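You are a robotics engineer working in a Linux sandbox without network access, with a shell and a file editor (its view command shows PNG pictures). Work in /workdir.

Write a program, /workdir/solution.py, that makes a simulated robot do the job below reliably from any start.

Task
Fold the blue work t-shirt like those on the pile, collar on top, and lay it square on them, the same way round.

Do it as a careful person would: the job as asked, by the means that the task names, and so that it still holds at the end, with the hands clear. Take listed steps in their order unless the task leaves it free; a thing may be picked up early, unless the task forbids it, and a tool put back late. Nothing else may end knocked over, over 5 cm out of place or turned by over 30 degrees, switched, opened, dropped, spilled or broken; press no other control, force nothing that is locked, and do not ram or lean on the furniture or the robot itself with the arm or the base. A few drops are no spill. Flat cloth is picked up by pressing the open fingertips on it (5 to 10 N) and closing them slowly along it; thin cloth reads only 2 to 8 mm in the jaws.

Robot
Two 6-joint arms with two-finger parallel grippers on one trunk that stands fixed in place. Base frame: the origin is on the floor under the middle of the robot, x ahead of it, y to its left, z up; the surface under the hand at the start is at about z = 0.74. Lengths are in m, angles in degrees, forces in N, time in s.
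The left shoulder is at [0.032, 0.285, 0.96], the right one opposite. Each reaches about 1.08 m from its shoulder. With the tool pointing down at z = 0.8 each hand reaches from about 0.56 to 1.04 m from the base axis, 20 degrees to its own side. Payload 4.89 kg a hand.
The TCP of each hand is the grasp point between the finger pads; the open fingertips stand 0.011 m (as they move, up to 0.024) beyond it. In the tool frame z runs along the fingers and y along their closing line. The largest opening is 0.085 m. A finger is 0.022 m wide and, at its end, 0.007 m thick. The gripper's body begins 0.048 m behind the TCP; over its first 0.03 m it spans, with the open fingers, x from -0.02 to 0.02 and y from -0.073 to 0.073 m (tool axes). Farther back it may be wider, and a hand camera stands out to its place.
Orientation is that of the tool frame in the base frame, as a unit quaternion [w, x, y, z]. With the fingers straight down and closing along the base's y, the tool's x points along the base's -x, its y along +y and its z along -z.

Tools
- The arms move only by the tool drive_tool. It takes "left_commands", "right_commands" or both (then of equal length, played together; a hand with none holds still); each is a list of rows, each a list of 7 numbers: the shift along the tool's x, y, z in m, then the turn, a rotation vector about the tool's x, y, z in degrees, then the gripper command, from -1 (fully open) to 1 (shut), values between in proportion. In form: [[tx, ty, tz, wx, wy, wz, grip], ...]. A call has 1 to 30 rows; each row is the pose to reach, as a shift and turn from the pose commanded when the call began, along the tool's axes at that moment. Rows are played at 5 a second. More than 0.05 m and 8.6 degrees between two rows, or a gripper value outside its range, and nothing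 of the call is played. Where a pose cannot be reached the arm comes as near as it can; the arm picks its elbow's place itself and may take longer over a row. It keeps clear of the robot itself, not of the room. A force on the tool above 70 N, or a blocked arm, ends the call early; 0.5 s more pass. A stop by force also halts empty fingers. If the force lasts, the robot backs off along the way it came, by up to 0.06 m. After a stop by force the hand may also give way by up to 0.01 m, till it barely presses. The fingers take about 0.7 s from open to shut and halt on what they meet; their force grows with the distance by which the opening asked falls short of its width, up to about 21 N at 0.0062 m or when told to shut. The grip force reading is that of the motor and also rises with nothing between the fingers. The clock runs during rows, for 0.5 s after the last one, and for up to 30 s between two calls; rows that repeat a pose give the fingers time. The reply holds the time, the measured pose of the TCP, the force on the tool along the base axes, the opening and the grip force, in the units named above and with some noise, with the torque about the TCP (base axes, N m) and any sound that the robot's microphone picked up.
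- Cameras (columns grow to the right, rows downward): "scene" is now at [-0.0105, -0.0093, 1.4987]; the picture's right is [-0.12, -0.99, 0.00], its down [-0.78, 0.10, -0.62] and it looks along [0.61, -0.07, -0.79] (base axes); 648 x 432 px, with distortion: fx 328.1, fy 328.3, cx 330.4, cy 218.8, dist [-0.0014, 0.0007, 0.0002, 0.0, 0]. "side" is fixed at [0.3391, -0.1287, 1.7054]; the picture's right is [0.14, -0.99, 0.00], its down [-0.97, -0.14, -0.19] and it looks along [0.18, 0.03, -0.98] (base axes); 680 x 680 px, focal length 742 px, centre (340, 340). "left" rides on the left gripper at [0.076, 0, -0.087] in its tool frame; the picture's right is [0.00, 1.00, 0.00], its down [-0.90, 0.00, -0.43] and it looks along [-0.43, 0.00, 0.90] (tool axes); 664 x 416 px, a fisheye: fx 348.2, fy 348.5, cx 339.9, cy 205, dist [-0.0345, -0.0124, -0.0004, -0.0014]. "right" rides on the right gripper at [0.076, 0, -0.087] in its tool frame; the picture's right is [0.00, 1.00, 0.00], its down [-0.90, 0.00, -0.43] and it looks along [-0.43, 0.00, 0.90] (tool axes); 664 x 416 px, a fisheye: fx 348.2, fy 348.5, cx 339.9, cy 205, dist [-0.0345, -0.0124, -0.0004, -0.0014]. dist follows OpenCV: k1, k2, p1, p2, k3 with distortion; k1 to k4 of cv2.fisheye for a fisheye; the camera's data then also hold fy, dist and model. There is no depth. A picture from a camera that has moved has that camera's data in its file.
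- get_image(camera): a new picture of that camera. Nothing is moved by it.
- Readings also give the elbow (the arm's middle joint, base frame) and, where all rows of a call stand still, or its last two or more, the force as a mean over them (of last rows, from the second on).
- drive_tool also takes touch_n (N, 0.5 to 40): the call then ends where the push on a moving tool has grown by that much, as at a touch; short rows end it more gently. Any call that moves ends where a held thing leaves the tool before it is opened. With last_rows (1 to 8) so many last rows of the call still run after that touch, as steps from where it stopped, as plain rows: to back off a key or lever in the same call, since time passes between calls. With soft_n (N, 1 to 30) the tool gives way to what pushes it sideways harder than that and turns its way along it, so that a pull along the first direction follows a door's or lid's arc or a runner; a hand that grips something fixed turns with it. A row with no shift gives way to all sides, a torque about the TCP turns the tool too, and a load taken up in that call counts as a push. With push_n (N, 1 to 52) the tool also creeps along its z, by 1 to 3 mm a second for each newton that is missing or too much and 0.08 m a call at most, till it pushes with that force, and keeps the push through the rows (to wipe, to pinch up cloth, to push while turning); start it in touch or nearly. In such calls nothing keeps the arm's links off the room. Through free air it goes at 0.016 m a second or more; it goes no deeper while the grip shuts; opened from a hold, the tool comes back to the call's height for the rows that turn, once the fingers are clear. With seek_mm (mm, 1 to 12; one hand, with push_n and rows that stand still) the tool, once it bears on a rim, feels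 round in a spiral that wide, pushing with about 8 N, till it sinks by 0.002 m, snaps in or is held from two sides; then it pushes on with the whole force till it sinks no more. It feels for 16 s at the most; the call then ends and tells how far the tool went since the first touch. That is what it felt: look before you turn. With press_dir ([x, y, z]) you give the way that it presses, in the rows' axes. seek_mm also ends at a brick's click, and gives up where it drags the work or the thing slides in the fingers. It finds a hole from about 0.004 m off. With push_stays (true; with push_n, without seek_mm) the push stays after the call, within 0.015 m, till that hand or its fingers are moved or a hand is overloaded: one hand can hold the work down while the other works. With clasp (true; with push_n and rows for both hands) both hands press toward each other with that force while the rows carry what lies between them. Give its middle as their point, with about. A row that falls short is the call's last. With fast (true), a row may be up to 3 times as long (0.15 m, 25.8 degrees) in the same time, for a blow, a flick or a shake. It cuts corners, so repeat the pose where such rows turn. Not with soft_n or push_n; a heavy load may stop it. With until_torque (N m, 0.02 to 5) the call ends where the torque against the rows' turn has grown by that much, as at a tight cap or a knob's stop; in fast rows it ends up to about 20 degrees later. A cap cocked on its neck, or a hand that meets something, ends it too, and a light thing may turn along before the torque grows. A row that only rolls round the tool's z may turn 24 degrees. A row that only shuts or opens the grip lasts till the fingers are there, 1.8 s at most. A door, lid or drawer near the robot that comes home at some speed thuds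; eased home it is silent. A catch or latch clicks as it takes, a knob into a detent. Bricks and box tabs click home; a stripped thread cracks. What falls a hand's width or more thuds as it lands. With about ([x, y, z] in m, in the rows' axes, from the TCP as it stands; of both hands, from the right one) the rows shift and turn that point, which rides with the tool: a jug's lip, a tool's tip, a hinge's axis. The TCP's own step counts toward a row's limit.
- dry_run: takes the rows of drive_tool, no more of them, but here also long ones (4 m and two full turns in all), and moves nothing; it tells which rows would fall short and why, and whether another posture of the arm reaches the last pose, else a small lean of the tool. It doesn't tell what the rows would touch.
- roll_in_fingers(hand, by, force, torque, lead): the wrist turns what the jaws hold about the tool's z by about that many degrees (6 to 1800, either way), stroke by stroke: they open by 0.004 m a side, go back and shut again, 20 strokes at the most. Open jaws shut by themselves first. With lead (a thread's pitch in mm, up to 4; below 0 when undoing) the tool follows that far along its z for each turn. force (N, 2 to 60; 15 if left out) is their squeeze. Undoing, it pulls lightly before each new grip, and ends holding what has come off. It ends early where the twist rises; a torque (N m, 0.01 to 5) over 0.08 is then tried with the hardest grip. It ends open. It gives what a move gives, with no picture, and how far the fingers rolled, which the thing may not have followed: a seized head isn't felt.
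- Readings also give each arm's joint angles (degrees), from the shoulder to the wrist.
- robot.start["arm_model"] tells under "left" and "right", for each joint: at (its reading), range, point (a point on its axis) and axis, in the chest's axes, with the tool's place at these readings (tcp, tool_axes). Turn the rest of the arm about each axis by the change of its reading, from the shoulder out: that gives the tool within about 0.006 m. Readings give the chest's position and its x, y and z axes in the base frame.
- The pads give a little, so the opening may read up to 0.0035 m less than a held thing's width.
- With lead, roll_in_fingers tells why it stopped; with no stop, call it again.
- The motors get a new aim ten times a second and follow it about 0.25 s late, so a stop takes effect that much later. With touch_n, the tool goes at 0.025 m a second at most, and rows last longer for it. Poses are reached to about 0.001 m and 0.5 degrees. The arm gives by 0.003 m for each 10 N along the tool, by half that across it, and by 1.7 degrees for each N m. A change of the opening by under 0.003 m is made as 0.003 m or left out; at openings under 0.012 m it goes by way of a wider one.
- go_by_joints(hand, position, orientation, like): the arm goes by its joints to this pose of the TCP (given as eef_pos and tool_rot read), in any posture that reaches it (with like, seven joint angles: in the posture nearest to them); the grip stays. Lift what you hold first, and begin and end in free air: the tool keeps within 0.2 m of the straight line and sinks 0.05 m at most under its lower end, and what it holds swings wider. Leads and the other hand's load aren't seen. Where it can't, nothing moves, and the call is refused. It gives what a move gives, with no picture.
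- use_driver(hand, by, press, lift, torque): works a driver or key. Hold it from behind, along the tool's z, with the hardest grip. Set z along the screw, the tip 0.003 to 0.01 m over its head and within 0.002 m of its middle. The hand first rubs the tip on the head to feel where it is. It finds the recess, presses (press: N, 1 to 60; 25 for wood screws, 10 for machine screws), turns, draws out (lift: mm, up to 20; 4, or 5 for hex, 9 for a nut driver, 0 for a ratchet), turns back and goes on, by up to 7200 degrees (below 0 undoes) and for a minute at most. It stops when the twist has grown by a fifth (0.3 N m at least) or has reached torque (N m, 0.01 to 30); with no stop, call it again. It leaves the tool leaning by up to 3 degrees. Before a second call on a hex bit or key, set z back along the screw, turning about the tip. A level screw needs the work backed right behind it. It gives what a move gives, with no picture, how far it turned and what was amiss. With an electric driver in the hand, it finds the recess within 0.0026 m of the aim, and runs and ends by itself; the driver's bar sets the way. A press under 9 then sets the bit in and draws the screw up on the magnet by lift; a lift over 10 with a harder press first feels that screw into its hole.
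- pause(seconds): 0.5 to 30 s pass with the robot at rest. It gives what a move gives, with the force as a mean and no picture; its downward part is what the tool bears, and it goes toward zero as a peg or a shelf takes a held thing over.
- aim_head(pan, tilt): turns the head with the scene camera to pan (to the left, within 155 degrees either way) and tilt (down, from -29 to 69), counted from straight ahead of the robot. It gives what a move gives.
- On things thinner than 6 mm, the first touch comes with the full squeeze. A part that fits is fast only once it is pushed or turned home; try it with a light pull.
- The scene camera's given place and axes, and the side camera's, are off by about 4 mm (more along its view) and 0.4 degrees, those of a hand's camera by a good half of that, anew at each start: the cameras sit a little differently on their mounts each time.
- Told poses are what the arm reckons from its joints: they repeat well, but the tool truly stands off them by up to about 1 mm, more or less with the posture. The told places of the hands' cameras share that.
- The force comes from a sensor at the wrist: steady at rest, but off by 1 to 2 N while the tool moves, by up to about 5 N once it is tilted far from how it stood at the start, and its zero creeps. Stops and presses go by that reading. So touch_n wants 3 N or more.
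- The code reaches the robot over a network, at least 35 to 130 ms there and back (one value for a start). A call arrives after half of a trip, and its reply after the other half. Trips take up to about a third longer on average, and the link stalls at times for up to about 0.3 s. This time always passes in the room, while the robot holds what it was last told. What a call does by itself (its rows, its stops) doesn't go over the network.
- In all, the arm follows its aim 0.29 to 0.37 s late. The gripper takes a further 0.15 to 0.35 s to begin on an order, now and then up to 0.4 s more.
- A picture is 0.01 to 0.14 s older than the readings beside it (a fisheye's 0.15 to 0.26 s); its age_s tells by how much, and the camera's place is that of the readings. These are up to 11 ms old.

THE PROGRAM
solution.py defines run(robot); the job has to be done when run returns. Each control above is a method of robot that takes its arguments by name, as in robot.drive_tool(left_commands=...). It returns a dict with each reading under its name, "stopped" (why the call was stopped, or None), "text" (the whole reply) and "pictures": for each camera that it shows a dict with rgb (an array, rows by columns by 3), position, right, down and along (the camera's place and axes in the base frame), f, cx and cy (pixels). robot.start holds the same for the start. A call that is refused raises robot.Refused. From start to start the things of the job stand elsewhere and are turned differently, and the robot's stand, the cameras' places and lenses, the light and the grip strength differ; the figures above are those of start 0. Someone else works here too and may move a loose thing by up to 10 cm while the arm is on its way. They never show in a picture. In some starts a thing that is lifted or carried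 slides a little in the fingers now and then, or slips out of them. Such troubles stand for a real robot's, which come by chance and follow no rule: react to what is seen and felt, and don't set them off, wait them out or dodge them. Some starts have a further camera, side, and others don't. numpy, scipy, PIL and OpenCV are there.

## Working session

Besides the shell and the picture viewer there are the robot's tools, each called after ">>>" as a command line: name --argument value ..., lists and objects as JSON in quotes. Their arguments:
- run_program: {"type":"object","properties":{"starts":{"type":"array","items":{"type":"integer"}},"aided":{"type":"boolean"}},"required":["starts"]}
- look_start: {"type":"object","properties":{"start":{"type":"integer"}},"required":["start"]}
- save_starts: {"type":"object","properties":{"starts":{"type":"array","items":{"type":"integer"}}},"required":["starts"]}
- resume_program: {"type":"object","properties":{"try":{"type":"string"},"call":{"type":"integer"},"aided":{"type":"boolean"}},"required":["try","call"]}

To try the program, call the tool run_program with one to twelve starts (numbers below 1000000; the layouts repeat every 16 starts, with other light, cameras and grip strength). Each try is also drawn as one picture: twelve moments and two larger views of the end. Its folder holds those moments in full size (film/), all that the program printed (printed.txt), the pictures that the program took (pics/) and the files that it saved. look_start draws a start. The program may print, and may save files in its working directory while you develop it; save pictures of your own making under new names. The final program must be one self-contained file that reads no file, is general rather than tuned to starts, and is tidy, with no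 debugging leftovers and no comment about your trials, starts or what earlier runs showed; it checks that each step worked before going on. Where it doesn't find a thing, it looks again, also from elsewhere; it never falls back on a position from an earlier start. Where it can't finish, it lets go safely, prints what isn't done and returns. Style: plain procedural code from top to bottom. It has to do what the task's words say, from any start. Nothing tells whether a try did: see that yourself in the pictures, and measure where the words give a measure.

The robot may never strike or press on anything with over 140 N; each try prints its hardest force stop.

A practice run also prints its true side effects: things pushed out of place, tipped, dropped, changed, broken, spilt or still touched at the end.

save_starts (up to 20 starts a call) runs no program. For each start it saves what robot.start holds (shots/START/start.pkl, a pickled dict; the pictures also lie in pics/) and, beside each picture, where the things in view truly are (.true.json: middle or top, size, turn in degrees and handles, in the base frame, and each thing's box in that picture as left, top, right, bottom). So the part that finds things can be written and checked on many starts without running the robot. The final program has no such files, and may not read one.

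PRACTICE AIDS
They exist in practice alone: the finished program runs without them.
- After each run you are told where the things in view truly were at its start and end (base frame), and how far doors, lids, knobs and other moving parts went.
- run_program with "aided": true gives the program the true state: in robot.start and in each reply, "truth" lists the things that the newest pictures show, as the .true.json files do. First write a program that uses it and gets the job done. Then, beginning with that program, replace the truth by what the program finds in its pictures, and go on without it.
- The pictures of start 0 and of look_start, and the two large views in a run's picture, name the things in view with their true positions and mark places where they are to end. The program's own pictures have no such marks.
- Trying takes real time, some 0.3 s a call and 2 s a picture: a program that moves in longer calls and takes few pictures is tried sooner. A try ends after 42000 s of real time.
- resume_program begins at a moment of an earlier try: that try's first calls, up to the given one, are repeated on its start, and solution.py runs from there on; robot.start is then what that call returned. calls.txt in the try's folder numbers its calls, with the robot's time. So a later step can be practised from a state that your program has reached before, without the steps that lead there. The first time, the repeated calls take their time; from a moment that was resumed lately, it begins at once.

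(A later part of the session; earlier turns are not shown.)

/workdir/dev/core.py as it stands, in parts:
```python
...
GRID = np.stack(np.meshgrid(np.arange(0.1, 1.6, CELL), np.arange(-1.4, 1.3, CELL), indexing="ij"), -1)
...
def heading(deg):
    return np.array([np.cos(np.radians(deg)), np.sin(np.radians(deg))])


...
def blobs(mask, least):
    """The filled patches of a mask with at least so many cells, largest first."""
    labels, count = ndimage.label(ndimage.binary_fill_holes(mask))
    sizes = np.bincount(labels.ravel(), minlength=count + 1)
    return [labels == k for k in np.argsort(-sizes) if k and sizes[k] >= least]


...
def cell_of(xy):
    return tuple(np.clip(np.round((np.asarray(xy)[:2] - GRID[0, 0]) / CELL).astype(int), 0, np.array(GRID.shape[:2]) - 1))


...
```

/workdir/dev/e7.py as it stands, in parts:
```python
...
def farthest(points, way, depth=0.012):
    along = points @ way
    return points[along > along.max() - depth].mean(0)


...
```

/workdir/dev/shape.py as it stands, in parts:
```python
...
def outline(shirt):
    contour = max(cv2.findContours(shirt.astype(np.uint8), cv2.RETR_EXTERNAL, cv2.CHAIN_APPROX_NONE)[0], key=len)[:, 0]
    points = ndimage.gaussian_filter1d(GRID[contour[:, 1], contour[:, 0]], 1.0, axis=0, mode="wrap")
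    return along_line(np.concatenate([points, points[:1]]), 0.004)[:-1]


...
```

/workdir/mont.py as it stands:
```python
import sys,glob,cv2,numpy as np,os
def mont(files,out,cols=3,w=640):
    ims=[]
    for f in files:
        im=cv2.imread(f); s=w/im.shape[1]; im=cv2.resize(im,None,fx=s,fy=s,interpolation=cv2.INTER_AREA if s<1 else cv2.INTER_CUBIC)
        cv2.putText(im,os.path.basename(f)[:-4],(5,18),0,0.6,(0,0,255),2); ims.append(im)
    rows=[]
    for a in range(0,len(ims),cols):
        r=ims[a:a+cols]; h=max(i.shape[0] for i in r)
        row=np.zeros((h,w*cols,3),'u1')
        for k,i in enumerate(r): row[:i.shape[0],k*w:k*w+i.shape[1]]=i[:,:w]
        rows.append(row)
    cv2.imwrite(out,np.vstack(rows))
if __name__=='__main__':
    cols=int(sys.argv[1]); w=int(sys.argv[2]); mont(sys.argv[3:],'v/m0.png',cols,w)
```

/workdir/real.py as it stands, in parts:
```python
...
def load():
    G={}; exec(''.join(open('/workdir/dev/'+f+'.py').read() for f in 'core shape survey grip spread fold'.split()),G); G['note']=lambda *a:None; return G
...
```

```bash
cd /workdir && cat real.py; ls runs/020_start9/pics 2>/dev/null | head; python3 mont.py 3 600 runs/020_start9/d0{01_flat,06_strip,09_packet,22_onpile,23_head_end,24_side_end}.png
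```

```text
"""load real pictures of a try for offline checks"""
import pickle,glob,json,cv2,numpy as np,os
def load():
    G={}; exec(''.join(open('/workdir/dev/'+f+'.py').read() for f in 'core shape survey grip spread fold'.split()),G); G['note']=lambda *a:None; return G
def pic(G,run,n):
    f=glob.glob(f'{run}/p{n:03d}_*.pkl')[0]; d=pickle.load(open(f,'rb')); S=G['S']; S.update(now=d['now'],pile=d['pile'],bench=d['bench'],jaw={})
    cam=d['camera']; js=sorted(glob.glob(f'{run}/pics/*_{cam}.json')); js=[j for j in js if 'true' not in j]
    k=sum(1 for g in glob.glob(f'{run}/p*_{cam}.pkl') if os.path.basename(g)<os.path.basename(f)); j=js[k]
    c=json.load(open(j)); c['rgb']=cv2.imread(j[:-4]+'png')[...,::-1].copy()
    assert np.allclose(c['position'],d['pos'],atol=2e-3),(j,c['position'],d['pos'])
    os.makedirs('/tmp/junk',exist_ok=True); w=os.getcwd(); os.chdir('/tmp/junk')
    for a in('position','right','down','along'): c[a]=np.array(c[a])
    p=G['picture'](cam,{'pictures':{cam:c}}); os.chdir(w); return p,d
```

View /workdir/v/m0.png

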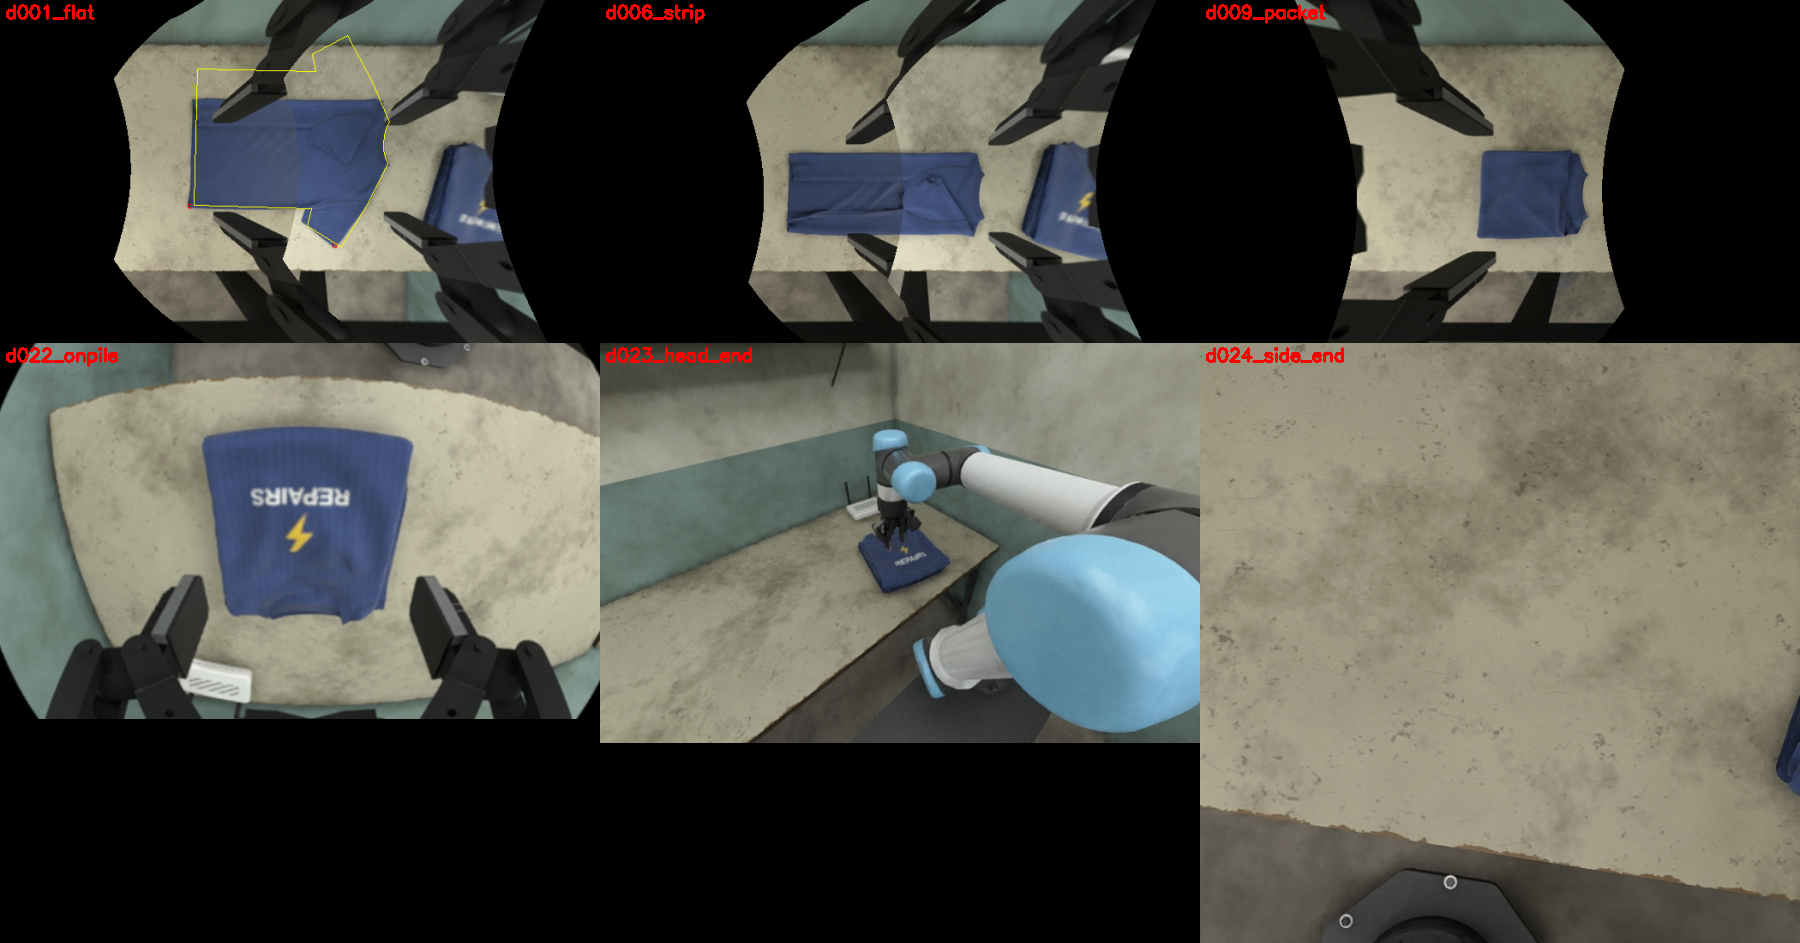

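```bash
cd /workdir && python3 - <<'E'
import cv2,numpy as np
fs=['d010_left_pinched','d011_right_pinched','d018_left_down','d019_right_down','d020_left_free','d021_right_free']
ims=[(255*(cv2.imread(f'runs/020_start9/{f}.png')/255.)**0.6).astype('u1') for f in fs]
cv2.imwrite('v/m0.png',np.vstack([np.hstack(ims[i:i+2]) for i in (0,2,4)]))
E
grep -n "truth" runs/020_start9/log.txt | tail -3; cat runs/020_start9/printed.txt | tail -20
```

```text
111:   truth right [[0.727, -0.353, 0.791], [0.706, -0.545, 0.789], [0.616, -0.403, 0.804], [0.56, -0.441, 0.784]] [0.746, -0.439, 0.781] 0.29 0.817
119:   truth right [[0.742, -0.506, 0.791], [0.675, -0.688, 0.789], [0.623, -0.528, 0.804], [0.559, -0.551, 0.784]] [0.74, -0.594, 0.781] 0.28 0.817
123:   truth scene [[0.742, -0.506, 0.791], [0.675, -0.688, 0.789], [0.623, -0.528, 0.804], [0.559, -0.551, 0.784]] [0.74, -0.594, 0.781] 0.28 0.817
```

View /workdir/v/m0.png

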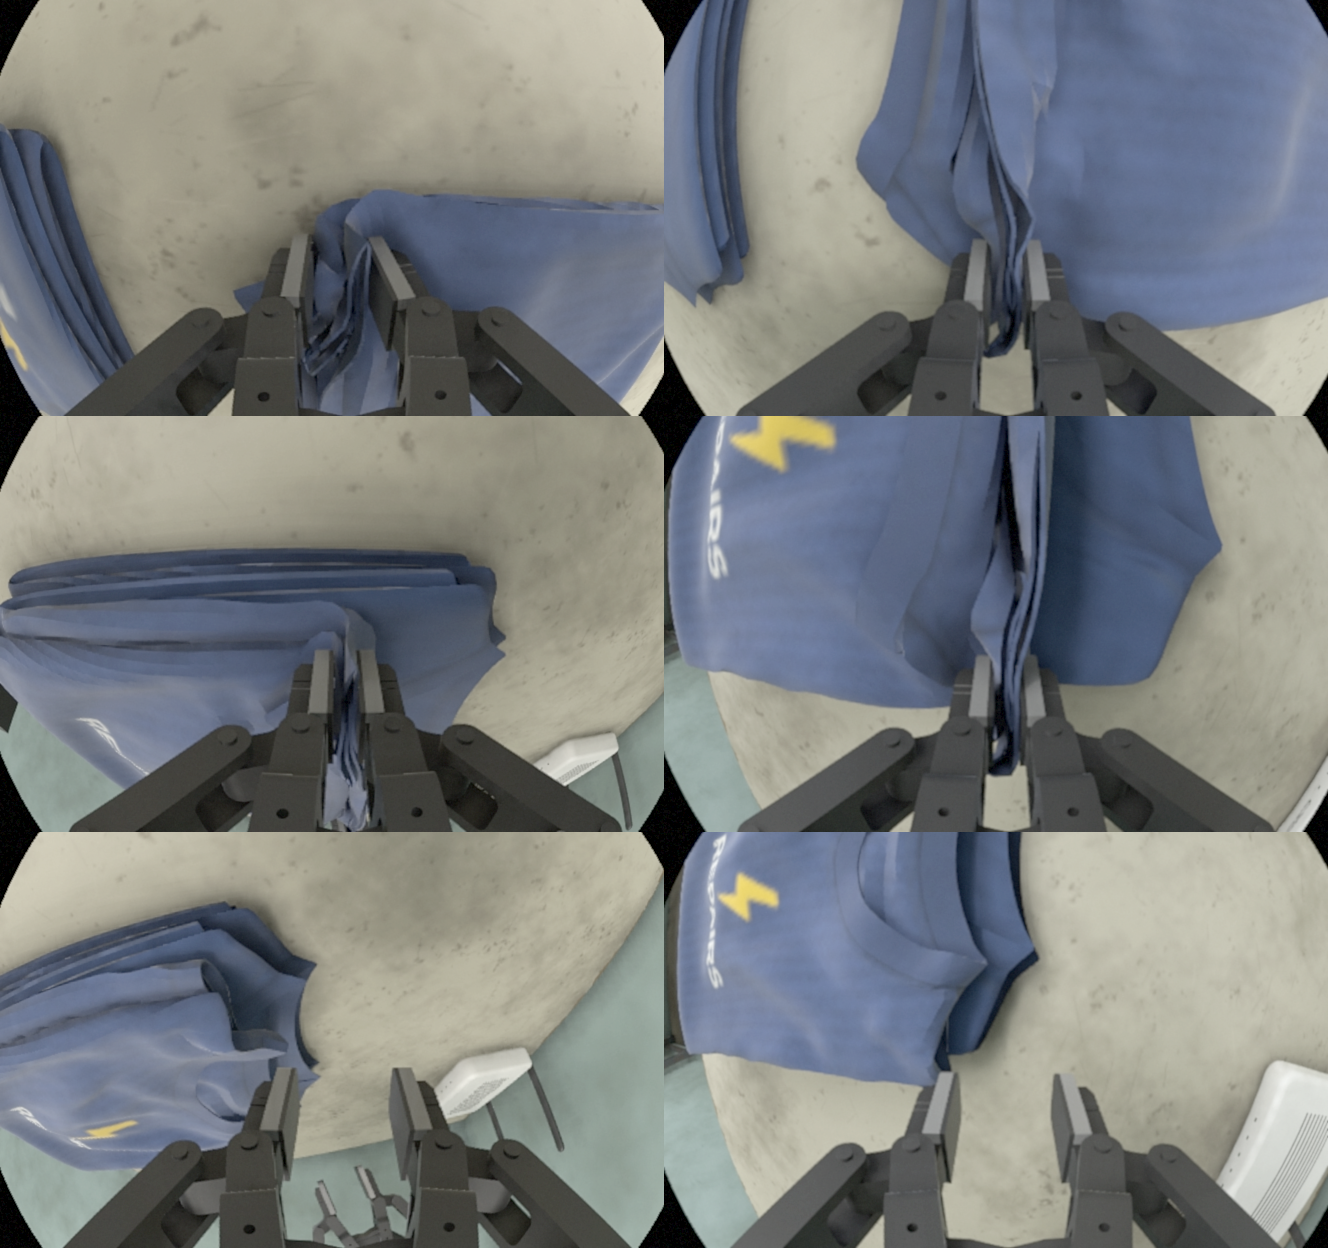

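```bash
cd /workdir && cat > /tmp/t.py <<'E'
import sys; sys.path.insert(0,'/workdir')
from real import *
G=load(); globals().update({k:G[k] for k in 'GRID blobs outline farthest heading cell_of unit leftward'.split()})
fs=sorted(glob.glob('runs/014_*/d*hem_lay.png'))[:14]+sorted(glob.glob('runs/017_*/d*collar.png'))+['runs/017_start2/d003_tip.png','runs/017_start6/d003_tip.png']
ims=[]
for f in fs:
    im=cv2.imread(f); full=np.zeros(GRID.shape[:2]+(3,),'u1'); full[:400,130:830]=im[::-1,::-1]
    tone=np.log(cv2.GaussianBlur(cv2.medianBlur(full,3)[...,::-1].astype('f4'),(0,0),0.9)+4); blue,green=tone[...,2]-tone[...,1],tone[...,1]-tone[...,0]
    m=blobs(cv2.morphologyEx(((blue-0.6*green>0.08)&(blue>0.11)).astype('u1'),cv2.MORPH_CLOSE,np.ones((5,5),'u1'))>0,500)[0]
    edge=outline(m); peak=farthest(edge,heading(-168),0.002); beyond=edge[edge[:,1]<peak[1]-0.02]; point=beyond[np.abs(np.linalg.norm(beyond-peak,axis=1)-0.085).argmin()]
    i,j=cell_of(peak); 
    full=(255*(full/255.)**0.7).astype('u1')
    for p,c in((peak,(0,255,0)),(point,(0,255,255))): cv2.circle(full,tuple(int(x) for x in cell_of(p)[::-1]),2,c,-1)
    c=cv2.resize(full[i-20:i+90,j-80:j+120][::-1,::-1].copy(),None,fx=1.5,fy=1.5); cv2.putText(c,f[5:22],(3,12),0,0.4,(0,0,255),1); ims.append(c)
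while len(ims)%6: ims.append(ims[0]*0)
cv2.imwrite('v/m0.png',np.vstack([np.hstack(ims[i:i+6]) for i in range(0,len(ims),6)]))
E
python3 /tmp/t.py && echo ok
```

```text
ok
```

View /workdir/v/m0.png

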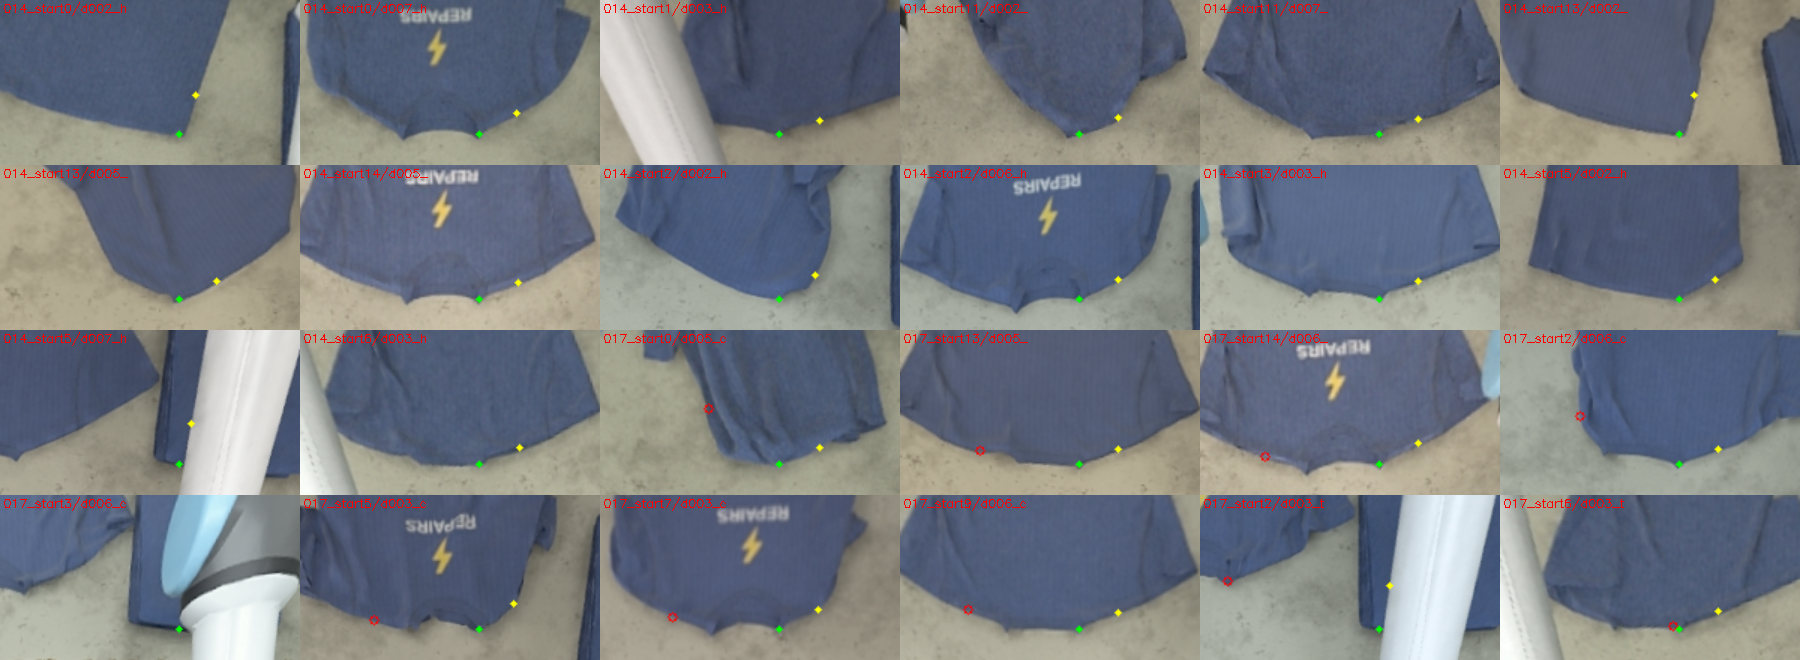

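```bash
cd /workdir && python3 - <<'E'
import glob,pickle,numpy as np
for r in sorted(glob.glob('runs/01[347]_*')):
    cs=[]
    for f in sorted(glob.glob(r+'/p00*.pkl')):
        d=pickle.load(open(f,'rb'))
        if d.get('truth'): cs.append((round(d['now']['time_s']),d['truth']['centre'][:2]))
    if cs: print(r[5:],[(t,round(float(np.linalg.norm(np.subtract(c,cs[0][1]))),3)) for t,c in cs[3:]])
d=pickle.load(open('runs/020_start9/p030_right.pkl','rb')); print(d['truth'])
E
cat runs/017_start14/printed.txt | tail; cat shots/0/pics/000_scene.true.json | head -c 2500; cat sim/bot.py | head -120
```

```text
013_start0 [(5, 0.0), (6, 0.0), (6, 0.0), (8, 0.0), (12, 0.0), (14, 0.0)]
013_start1 [(4, 0.0), (5, 0.0), (5, 0.0), (8, 0.0), (11, 0.0), (14, 0.0)]
013_start11 [(4, 0.0), (6, 0.0), (6, 0.0), (8, 0.0), (10, 0.0), (12, 0.0)]
013_start13 [(4, 0.0), (6, 0.0), (6, 0.0), (8, 0.0), (11, 0.0), (14, 0.0)]
013_start14 [(4, 0.0), (6, 0.0), (6, 0.0), (9, 0.0), (11, 0.0), (14, 0.0)]
013_start2 [(4, 0.0), (5, 0.0), (5, 0.0), (7, 0.0), (10, 0.0), (12, 0.0)]
013_start3 [(4, 0.0), (6, 0.0), (6, 0.0), (8, 0.0), (11, 0.0), (17, 0.0)]
013_start5 [(4, 0.0), (6, 0.0), (6, 0.0), (8, 0.0), (10, 0.0), (13, 0.0)]
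013_start6 [(4, 0.0), (6, 0.0), (6, 0.0), (11, 0.0), (12, 0.0), (12, 0.0)]
013_start7 [(6, 0.0), (8, 0.0), (8, 0.0), (15, 0.0), (16, 0.0), (16, 0.0)]
013_start8 [(4, 0.0), (6, 0.0), (6, 0.0), (8, 0.0), (11, 0.0), (13, 0.0)]
013_start9 [(4, 0.0), (6, 0.0), (6, 0.0), (8, 0.0), (11, 0.0), (14, 0.0)]
014_start0 [(5, 0.0), (6, 0.0), (6, 0.0), (8, 0.0), (12, 0.0), (14, 0.0)]
014_start1 [(4, 0.0), (5, 0.0), (5, 0.0), (8, 0.0), (10, 0.0), (12, 0.0)]
014_start11 [(4, 0.0), (6, 0.0), (6, 0.0), (7, 0.0), (9, 0.0), (12, 0.0)]
014_start13 [(4, 0.0), (6, 0.0), (6, 0.0), (8, 0.0), (11, 0.0), (14, 0.0)]
014_start14 [(4, 0.0), (6, 0.0), (6, 0.0), (8, 0.0), (10, 0.0), (13, 0.0)]
014_start2 [(4, 0.0), (5, 0.0), (5, 0.0), (7, 0.0), (10, 0.0), (12, 0.0)]
014_start3 [(4, 0.0), (5, 0.0), (5, 0.0), (8, 0.0), (10, 0.0), (17, 0.0)]
014_start5 [(4, 0.0), (6, 0.0), (6, 0.0), (8, 0.0), (10, 0.0), (13, 0.0)]
014_start6 [(4, 0.0), (6, 0.0), (6, 0.0), (11, 0.0), (12, 0.0), (12, 0.0)]
014_start7 [(6, 0.0), (8, 0.0), (8, 0.0), (15, 0.0), (16, 0.0), (16, 0.0)]
014_start8 [(4, 0.0), (6, 0.0), (6, 0.0), (9, 0.0), (12, 0.0), (14, 0.0)]
014_start9 [(4, 0.0), (6, 0.0), (6, 0.0), (8, 0.0), (11, 0.0), (13, 0.0)]
017_start0 [(5, 0.0), (6, 0.0), (6, 0.0), (9, 0.0), (12, 0.0), (14, 0.0)]
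017_start1 [(4, 0.0), (5, 0.0), (5, 0.0), (8, 0.0), (10, 0.0), (13, 0.0)]
017_start11 [(4, 0.0), (6, 0.0), (6, 0.0), (8, 0.0), (10, 0.0), (12, 0.0)]
017_start13 [(4, 0.0), (6, 0.0), (6, 0.0), (9, 0.0), (12, 0.0), (15, 0.0)]
017_start14 [(4, 0.0), (6, 0.0), (6, 0.0), (9, 0.0), (11, 0.0), (14, 0.0)]
017_start2 [(4, 0.0), (5, 0.0), (5, 0.0), (8, 0.0), (10, 0.0), (12, 0.0)]
017_start3 [(4, 0.0), (6, 0.0), (6, 0.0), (8, 0.0), (10, 0.0), (17, 0.0)]
017_start5 [(4, 0.0), (6, 0.0), (6, 0.0), (8, 0.0), (10, 0.0), (13, 0.0)]
017_start6 [(4, 0.0), (6, 0.0), (6, 0.0), (11, 0.0), (12, 0.0), (12, 0.0)]
017_start7 [(6, 0.0), (8, 0.0), (8, 0.0), (15, 0.0), (17, 0.0), (17, 0.0)]
017_start8 [(4, 0.0), (6, 0.0), (6, 0.0), (9, 0.0), (12, 0.0), (14, 0.0)]
017_start9 [(4, 0.0), (6, 0.0), (6, 0.0), (9, 0.0), (12, 0.0), (15, 0.0)]
{'name': 'blue work t-shirt', 'centre': [0.578, -0.442, 0.791], 'corners': [[0.435, -0.297, 0.797], [0.433, -0.595, 0.784], [0.749, -0.58, 0.791], [0.735, -0.298, 0.793]], 'top_z': 0.817, 'own_corners': [[0.727, -0.353, 0.791], [0.706, -0.545, 0.789], [0.616, -0.403, 0.804], [0.56, -0.441, 0.784]], 'lies_open': 0.29, 'neck': [0.746, -0.439, 0.781]}
{"time_s": 0.0, "things": [{"name": "blue work t-shirt", "centre": [0.54, -0.075, 0.781], "corners": [[0.396, -0.055, 0.752], [0.544, -0.189, 0.769], [0.68, -0.055, 0.742], [0.54, 0.045, 0.751]], "top_z": 0.881, "own_corners": [[0.399, -0.052, 0.742], [0.538, -0.056, 0.741], [0.467, -0.164, 0.743], [0.46, -0.007, 0.741]], "lies_open": 0.13, "neck": [0.68, -0.062, 0.749], "box": [287, 182, 371, 270]}, {"name": "folded blue work t-shirt", "centre": [0.542, -0.512, 0.769], "size": [0.286, 0.372, 0.02], "yaw": -89.0, "tilt": 0, "foot_top_z": [0.76, 0.779], "box": [419, 164, 554, 263]}, {"name": "folded blue work t-shirt", "centre":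 [0.559, -0.508, 0.749], "size": [0.286, 0.372, 0.02], "yaw": -92.0, "tilt": 0, "foot_top_z": [0.736, 0.762], "box": [416, 176, 546, 264]}]}"""Stand-in robot with my own cloth; runs solution.py closed loop."""
import pickle, sys, os, copy, time, json, glob, inspect, numpy as np, cv2
sys.path.insert(0,'/workdir/sim')
from scipy.spatial.transform import Rotation, Slerp
from rig import *
PILES={0:(0.542,-0.512,-89),1:(0.465,-0.241,-71),2:(0.532,-0.461,-87),3:(0.775,-0.39,-92),4:(0.81,-0.41,-75),5:(0.538,-0.479,-95),6:(0.538,-0.295,-103),7:(0.562,-0.878,-107),8:(0.42,-0.468,-83),9:(0.607,-0.564,-104),10:(0.64,-0.262,-100),11:(0.626,-0.464,-73),12:(0.745,-0.48,-82),13:(0.592,-0.432,-77),14:(0.727,-0.581,-73),15:(0.574,-0.375,-77)}
HEAPS=[(0.54,-0.075),(0.53,0.131),(0.553,0.116),(0.806,0.199),(0.699,0.151),(0.486,0.077),(0.563,0.177),(0.563,-0.425),(0.531,0.072),(0.567,-0.054),(0.629,0.141),(0.591,0.018),(0.705,0.064),(0.548,-0.001),(0.704,-0.127),(0.524,0.122)]
BENCH=[(.26,.74),(.20,.93),(.25,.84),(.55,.94),(.50,.89),(.21,.78),(.26,.8),(.31,.40),(.21,.80),(.36,.74),(.30,.94),(.31,.83),(.40,.79),(.25,.80),(.40,.69),(.25,.8)]
class Refused(Exception): pass
def load(path='/workdir/solution.py'):
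    G={}; exec(compile(open(path).read(),'<solution>','exec'),G); return G
def params(seed):
    g=np.random.default_rng(seed+1000); lu=lambda a,b:float(np.exp(g.uniform(np.log(a),np.log(b))))
    return dict(stretch=lu(120,400),shear=lu(40,150),bend=lu(4e-6,2e-5),mu=g.uniform(0.5,0.9),mu_self=g.uniform(0.4,0.9),drag=g.uniform(1.5,3.5))
def heap(seed):
    f=f'/tmp/heap{seed}.npy'
    if not os.path.exists(f):
        g=np.random.default_rng(seed); r=Rig(bend=2e-5,mu_self=0.9); c=r.c; c.flat([0,0,g.uniform(0,360)],g.random()<0.5)
        r.pinch({'left':(c.point((g.uniform(-.2,.2),g.uniform(0.1,0.6))),0)}); r.go(left=[0,0,1.5],speed=0.5); r.wait(1)
        r.go(left=[*g.uniform(-.06,.06,2),0.82],speed=0.5); r.release(wait=2); np.save(f,c.X-[*(c.X.min(0)+c.X.max(0))[:2]/2,0])
    return np.load(f)
class Bot:
    Refused=Refused
    def __init__(s,G,seed,**par):
        s.G=G; s.seed=seed; k=s.k=seed%16; s.rng=np.random.default_rng(seed); s.par={**params(seed),**par}; s.c=c=Cloth(**s.par)
        s.start=pickle.load(open(f'/workdir/shots/{k}/start.pkl','rb')); s.pile=np.array(PILES[k])+[0,0,90]; s.home=s.pile.copy(); c.pile(s.pile)
        s.bench={'front':BENCH[k][0],'back':BENCH[k][0]+0.79,'left':BENCH[k][1],'right':s.pile[1]-0.47}; c.e['PAR'][8:10]=BENCH[k]
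        c.X[:]=heap(seed)+[*HEAPS[k],0]; c.advance(200)
        s.t=0; s.P={}; s.w={h:0.085 for h in H}; s.grips={}; s.w0={}; s.F={h:np.zeros(3) for h in H}; s.calls=0; s.film=[]; s.warn=[]
        for h in H:
            w,x,y,z=s.start[h+'_tool_rot']; s.P[h]=(np.array(s.start[h+'_eef_pos']),Rotation.from_quat([x,y,z,w]).as_matrix())
        s.aim=dict(s.P); s.want=dict(s.w); s.slip=0
        s.cams=copy.deepcopy(s.start['pictures']); s.gaze=s.start['head pan, tilt']; s.err={n:(s.rng.normal(0,0.002,3)*q,Rotation.from_rotvec(s.rng.normal(0,0.25,3)*q,degrees=True).as_matrix()) for n,q in(('scene',1),('side',1),('left',.55),('right',.55))}
        s.restart()
    def restart(s): s.start={**s.start,**s.reply({n:s.get_image(n)['pictures'][n] for n in('scene','left','right')})}
    def truth(s):
        p=lambda *uv:s.c.point(uv).round(3).tolist()
        return [{'name':'blue','centre':[*HEAPS[s.k],0.78],'own_corners':[p(-.237,.674),p(.237,.674),p(-.365,.157),p(.365,.157)],'neck':p(0,.025),'top_z':round(float(s.c.X[:,2].max()),3)},{'name':'folded','centre':s.pile[:2].tolist(),'yaw':s.pile[2]-90}]
    def reply(s,pics={},stopped=None):
        r={'stopped':stopped,'time_s':s.t,'text':'','pictures':pics,'truth':s.truth() if pics else []}
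        for h,(p,R) in s.P.items():
            x,y,z,w=Rotation.from_matrix(R).as_quat()
            r.update({h+'_eef_pos':p.copy(),h+'_tool_rot':[w,x,y,z],h+'_grip_width':round(max(s.w[h],0.004 if s.grips.get(h) else 0),4),h+'_wrist_force':s.F[h].round(1).tolist()})
        return r
    def tip(s,h): p,R=s.P[h]; return p+R[:,2]*s.G['fingertip'](s.w[h])
    def floor(s,xy):
        a=np.radians(s.pile[2]); d=xy[:2]-s.pile[:2]
        return 0.779 if abs(d@[np.cos(a),np.sin(a)])<0.186 and abs(d@[-np.sin(a),np.cos(a)])<0.143 else T
    def sync(s): s.c.set_pins([(k,w) for h in s.grips for k,w,*_ in s.grips[h]])
    def tick(s):
        for h in H:
            (p,R),(pa,Ra)=s.P[h],s.aim[h]; q=0.33; old=s.tip(h)
            if np.abs(pa-p).max()+np.abs(Ra-R).max()>1e-6:
                s.P[h]=(p+(pa-p)*q,R@Rotation.from_rotvec(Rotation.from_matrix(R.T@Ra).as_rotvec()*q).as_matrix())
            dw=np.clip(s.want[h]-s.w[h],-0.004,0.004); tip=s.tip(h); R=s.P[h][1]; fl=s.floor(tip); low=tip[2]-0.011*abs(R[2,0])-fl
            if dw<-1e-4 and h not in s.grips and low<0.005 and s.want[h]<s.w[h]-0.003:
                yaw=s.G['yaw_of'](R); a=np.radians(yaw); Y=R.T@np.array([[np.cos(a),-np.sin(a),0],[np.sin(a),np.cos(a),0],[0,0,1]]); base=np.array([*tip[:2],fl])
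                s.grips[h]=[(k,w,Y@l[0]+R.T@(base-tip),Y@l[1]+R.T@(base-tip)) for k,w,l in grab(s.c,base,yaw,s.w[h])]; s.w0[h]=s.w[h]; s.sync()
            if h in s.grips and dw>1e-4 and s.w[h]>0.008 and (low>0.003 or s.w[h]>=s.w0[h]-0.002 or s.want[h]-s.w[h]<0.0045): del s.grips[h]; s.sync()
            if s.grips.get(h) and tip[2]>T+0.1 and s.rng.random()<s.slip*0.04: s.grips[h]=[]; s.sync(); s.warn.append(f'slip {h} {s.t:.0f}')
            s.w[h]+=dw; tip=s.tip(h)
            if tip[2]<0.765:
                a=np.radians(s.pile[2]); ax,ay=np.array([np.cos(a),np.sin(a)]),np.array([-np.sin(a),np.cos(a)])
                f=np.array([tip[:2]+R[:2,1]*g*(s.w[h]/2+0.004) for g in(-1,1)])-s.pile[:2]; u,v=f@ax,f@ay; pen=0.154-np.abs(v)
                if (np.abs(u)<0.186).all() and pen.max()>0:
                    if pen.max()>0.03: s.warn.append(f'{h} hit the pile {s.t:.0f}')
                    else:
                        sg=-np.sign(v[0]); shift=ay*sg*pen.max(); turn=np.degrees((pen[1]-pen[0])*sg/(u[1]-u[0]+1e-9))*(abs(u[1]-u[0])>0.05)*0.3*(pen.min()>-0.01)
                        on=s.c.X[:,2]>0.777; on&=np.linalg.norm(s.c.X[:,:2]-s.pile[:2],axis=1)<0.28
                        if on.mean()>0.8: b=np.radians(turn); s.c.X[:,:2]=(s.c.X[:,:2]-s.pile[:2])@np.array([[np.cos(b),np.sin(b)],[-np.sin(b),np.cos(b)]])+s.pile[:2]+shift
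                        s.pile=s.pile+[*shift,turn]; s.c.pile(s.pile)
        goal=[]
        for h in s.grips:
            q=np.clip(1-s.w[h]/s.w0[h],0,1); tip=s.tip(h); goal+=[tip+s.P[h][1]@(a+(b-a)*q) for _,_,a,b in s.grips[h]]
        goal=np.array(goal).reshape(-1,3)
        if len(goal): goal[:,2]=np.maximum(goal[:,2],[s.floor(g)+0.0013 for g in goal])
        f=s.c.advance(10,goal); i=0; s.F={h:np.zeros(3) for h in H}
        for h in s.grips: s.F[h]=f[i:i+len(s.grips[h])].sum(0).astype(float); i+=len(s.grips[h])
        s.t+=0.04
    def idle(s,t):
        for _ in range(int(round(t/0.04))): s.tick()
    def drive_tool(s,left_commands=None,right_commands=None,fast=False,touch_n=None,**k):
        cm={h:c for h,c in (('left',left_commands),('right',right_commands)) if c}; G=s.G
        assert len({len(c) for c in cm.values()})==1
        n=len(next(iter(cm.values()))); assert 1<=n<=30
        P0=dict(s.aim); lim=3 if fast else 1; F0=dict(s.F); why=None; s.idle(0.12)
        for i in range(n):
            legs={}; dur=0.2
            for h,c in cm.items():
                p0,R0=P0[h]; p=p0+R0@np.array(c[i][:3]); R=R0@Rotation.from_rotvec(c[i][3:6],degrees=True).as_matrix()
                spin=Rotation.from_matrix(s.aim[h][1].T@R).as_rotvec(); d=np.linalg.norm(p-s.aim[h][0]); a=np.degrees(np.linalg.norm(spin))
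                if d>0.05*lim+1e-3 or a>8.6*lim+0.2: raise Refused(f'row {i} {h} {d:.3f} {a:.1f}')
                legs[h]=(*s.aim[h],p,spin); s.want[h]=(1-c[i][6])/2*0.085; po=G['posture'](h,p,R)
                if touch_n: dur=max(dur,d/0.025)
                if d<0.012 and abs(s.want[h]-s.w[h])>0.004: dur=max(dur,0.2+abs(s.want[h]-s.w[h])/0.1)
                if po['span']>0.817 or po['span']<0.15 or abs(po['roll'])>178: s.warn.append(f"reach {h} {p.round(3)} {po['span']:.3f} {po['roll']:.0f} {s.where()}")
            m=int(round(dur/0.04))
            for q in np.arange(1,m+1)/m:
                for h,(p0,R0,p,spin) in legs.items(): s.aim[h]=(p0+(p-p0)*q,R0@Rotation.from_rotvec(spin*q).as_matrix())
                s.tick()
                if touch_n and any(-(s.F[h]-F0[h])@G['unit'](l[2]-l[0])>touch_n*0.7 for h,l in legs.items()): why='touch'; break
            cl=G['gap'](*(G['beads'](G['limbs'](h,*s.aim[h],s.w[h])) for h in H))
            if cl<0.003: s.warn.append(f'clearance {cl:.3f} {s.aim["left"][0].round(2)} {s.aim["right"][0].round(2)} {s.where()}')
            if why: break
        s.idle(0.6); s.calls+=1
        for h in H: s.P[h]=s.aim[h]
        return s.reply(stopped=why)
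    def where(s): return '>'.join(f.function for f in inspect.stack(0)[::-1] if f.filename=='<solution>')
    def aim_head(s,pan,tilt): s.gaze=(pan,tilt); s.idle(1.2); return s.reply()
    def pause(s,seconds): s.idle(seconds); return s.reply()
    def get_image(s,camera):
        G=s.G; told=dict(s.cams[camera])
        if camera=='scene':
            pan,tilt=np.radians(s.gaze); al=np.array([np.cos(pan)*np.cos(tilt),np.sin(pan)*np.cos(tilt),-np.sin(tilt)]); ri=np.array([np.sin(pan),-np.cos(pan),0])
            told.update(along=al,right=ri,down=np.cross(al,ri))
        elif camera in s.P:
            p,R=s.P[camera]; told.update(position=p+R@[0.076,0,-0.087],right=R@[0,1,0],down=R@[-0.903,0,-0.43],along=R@[-0.43,0,0.903])
        c=dict(told); dp,dR=s.err[camera]; c['position']=np.array(c['position'])+dp
        for a in('right','down','along'): c[a]=dR@c[a]
        Hh,W=c['rgb'].shape[:2]
```

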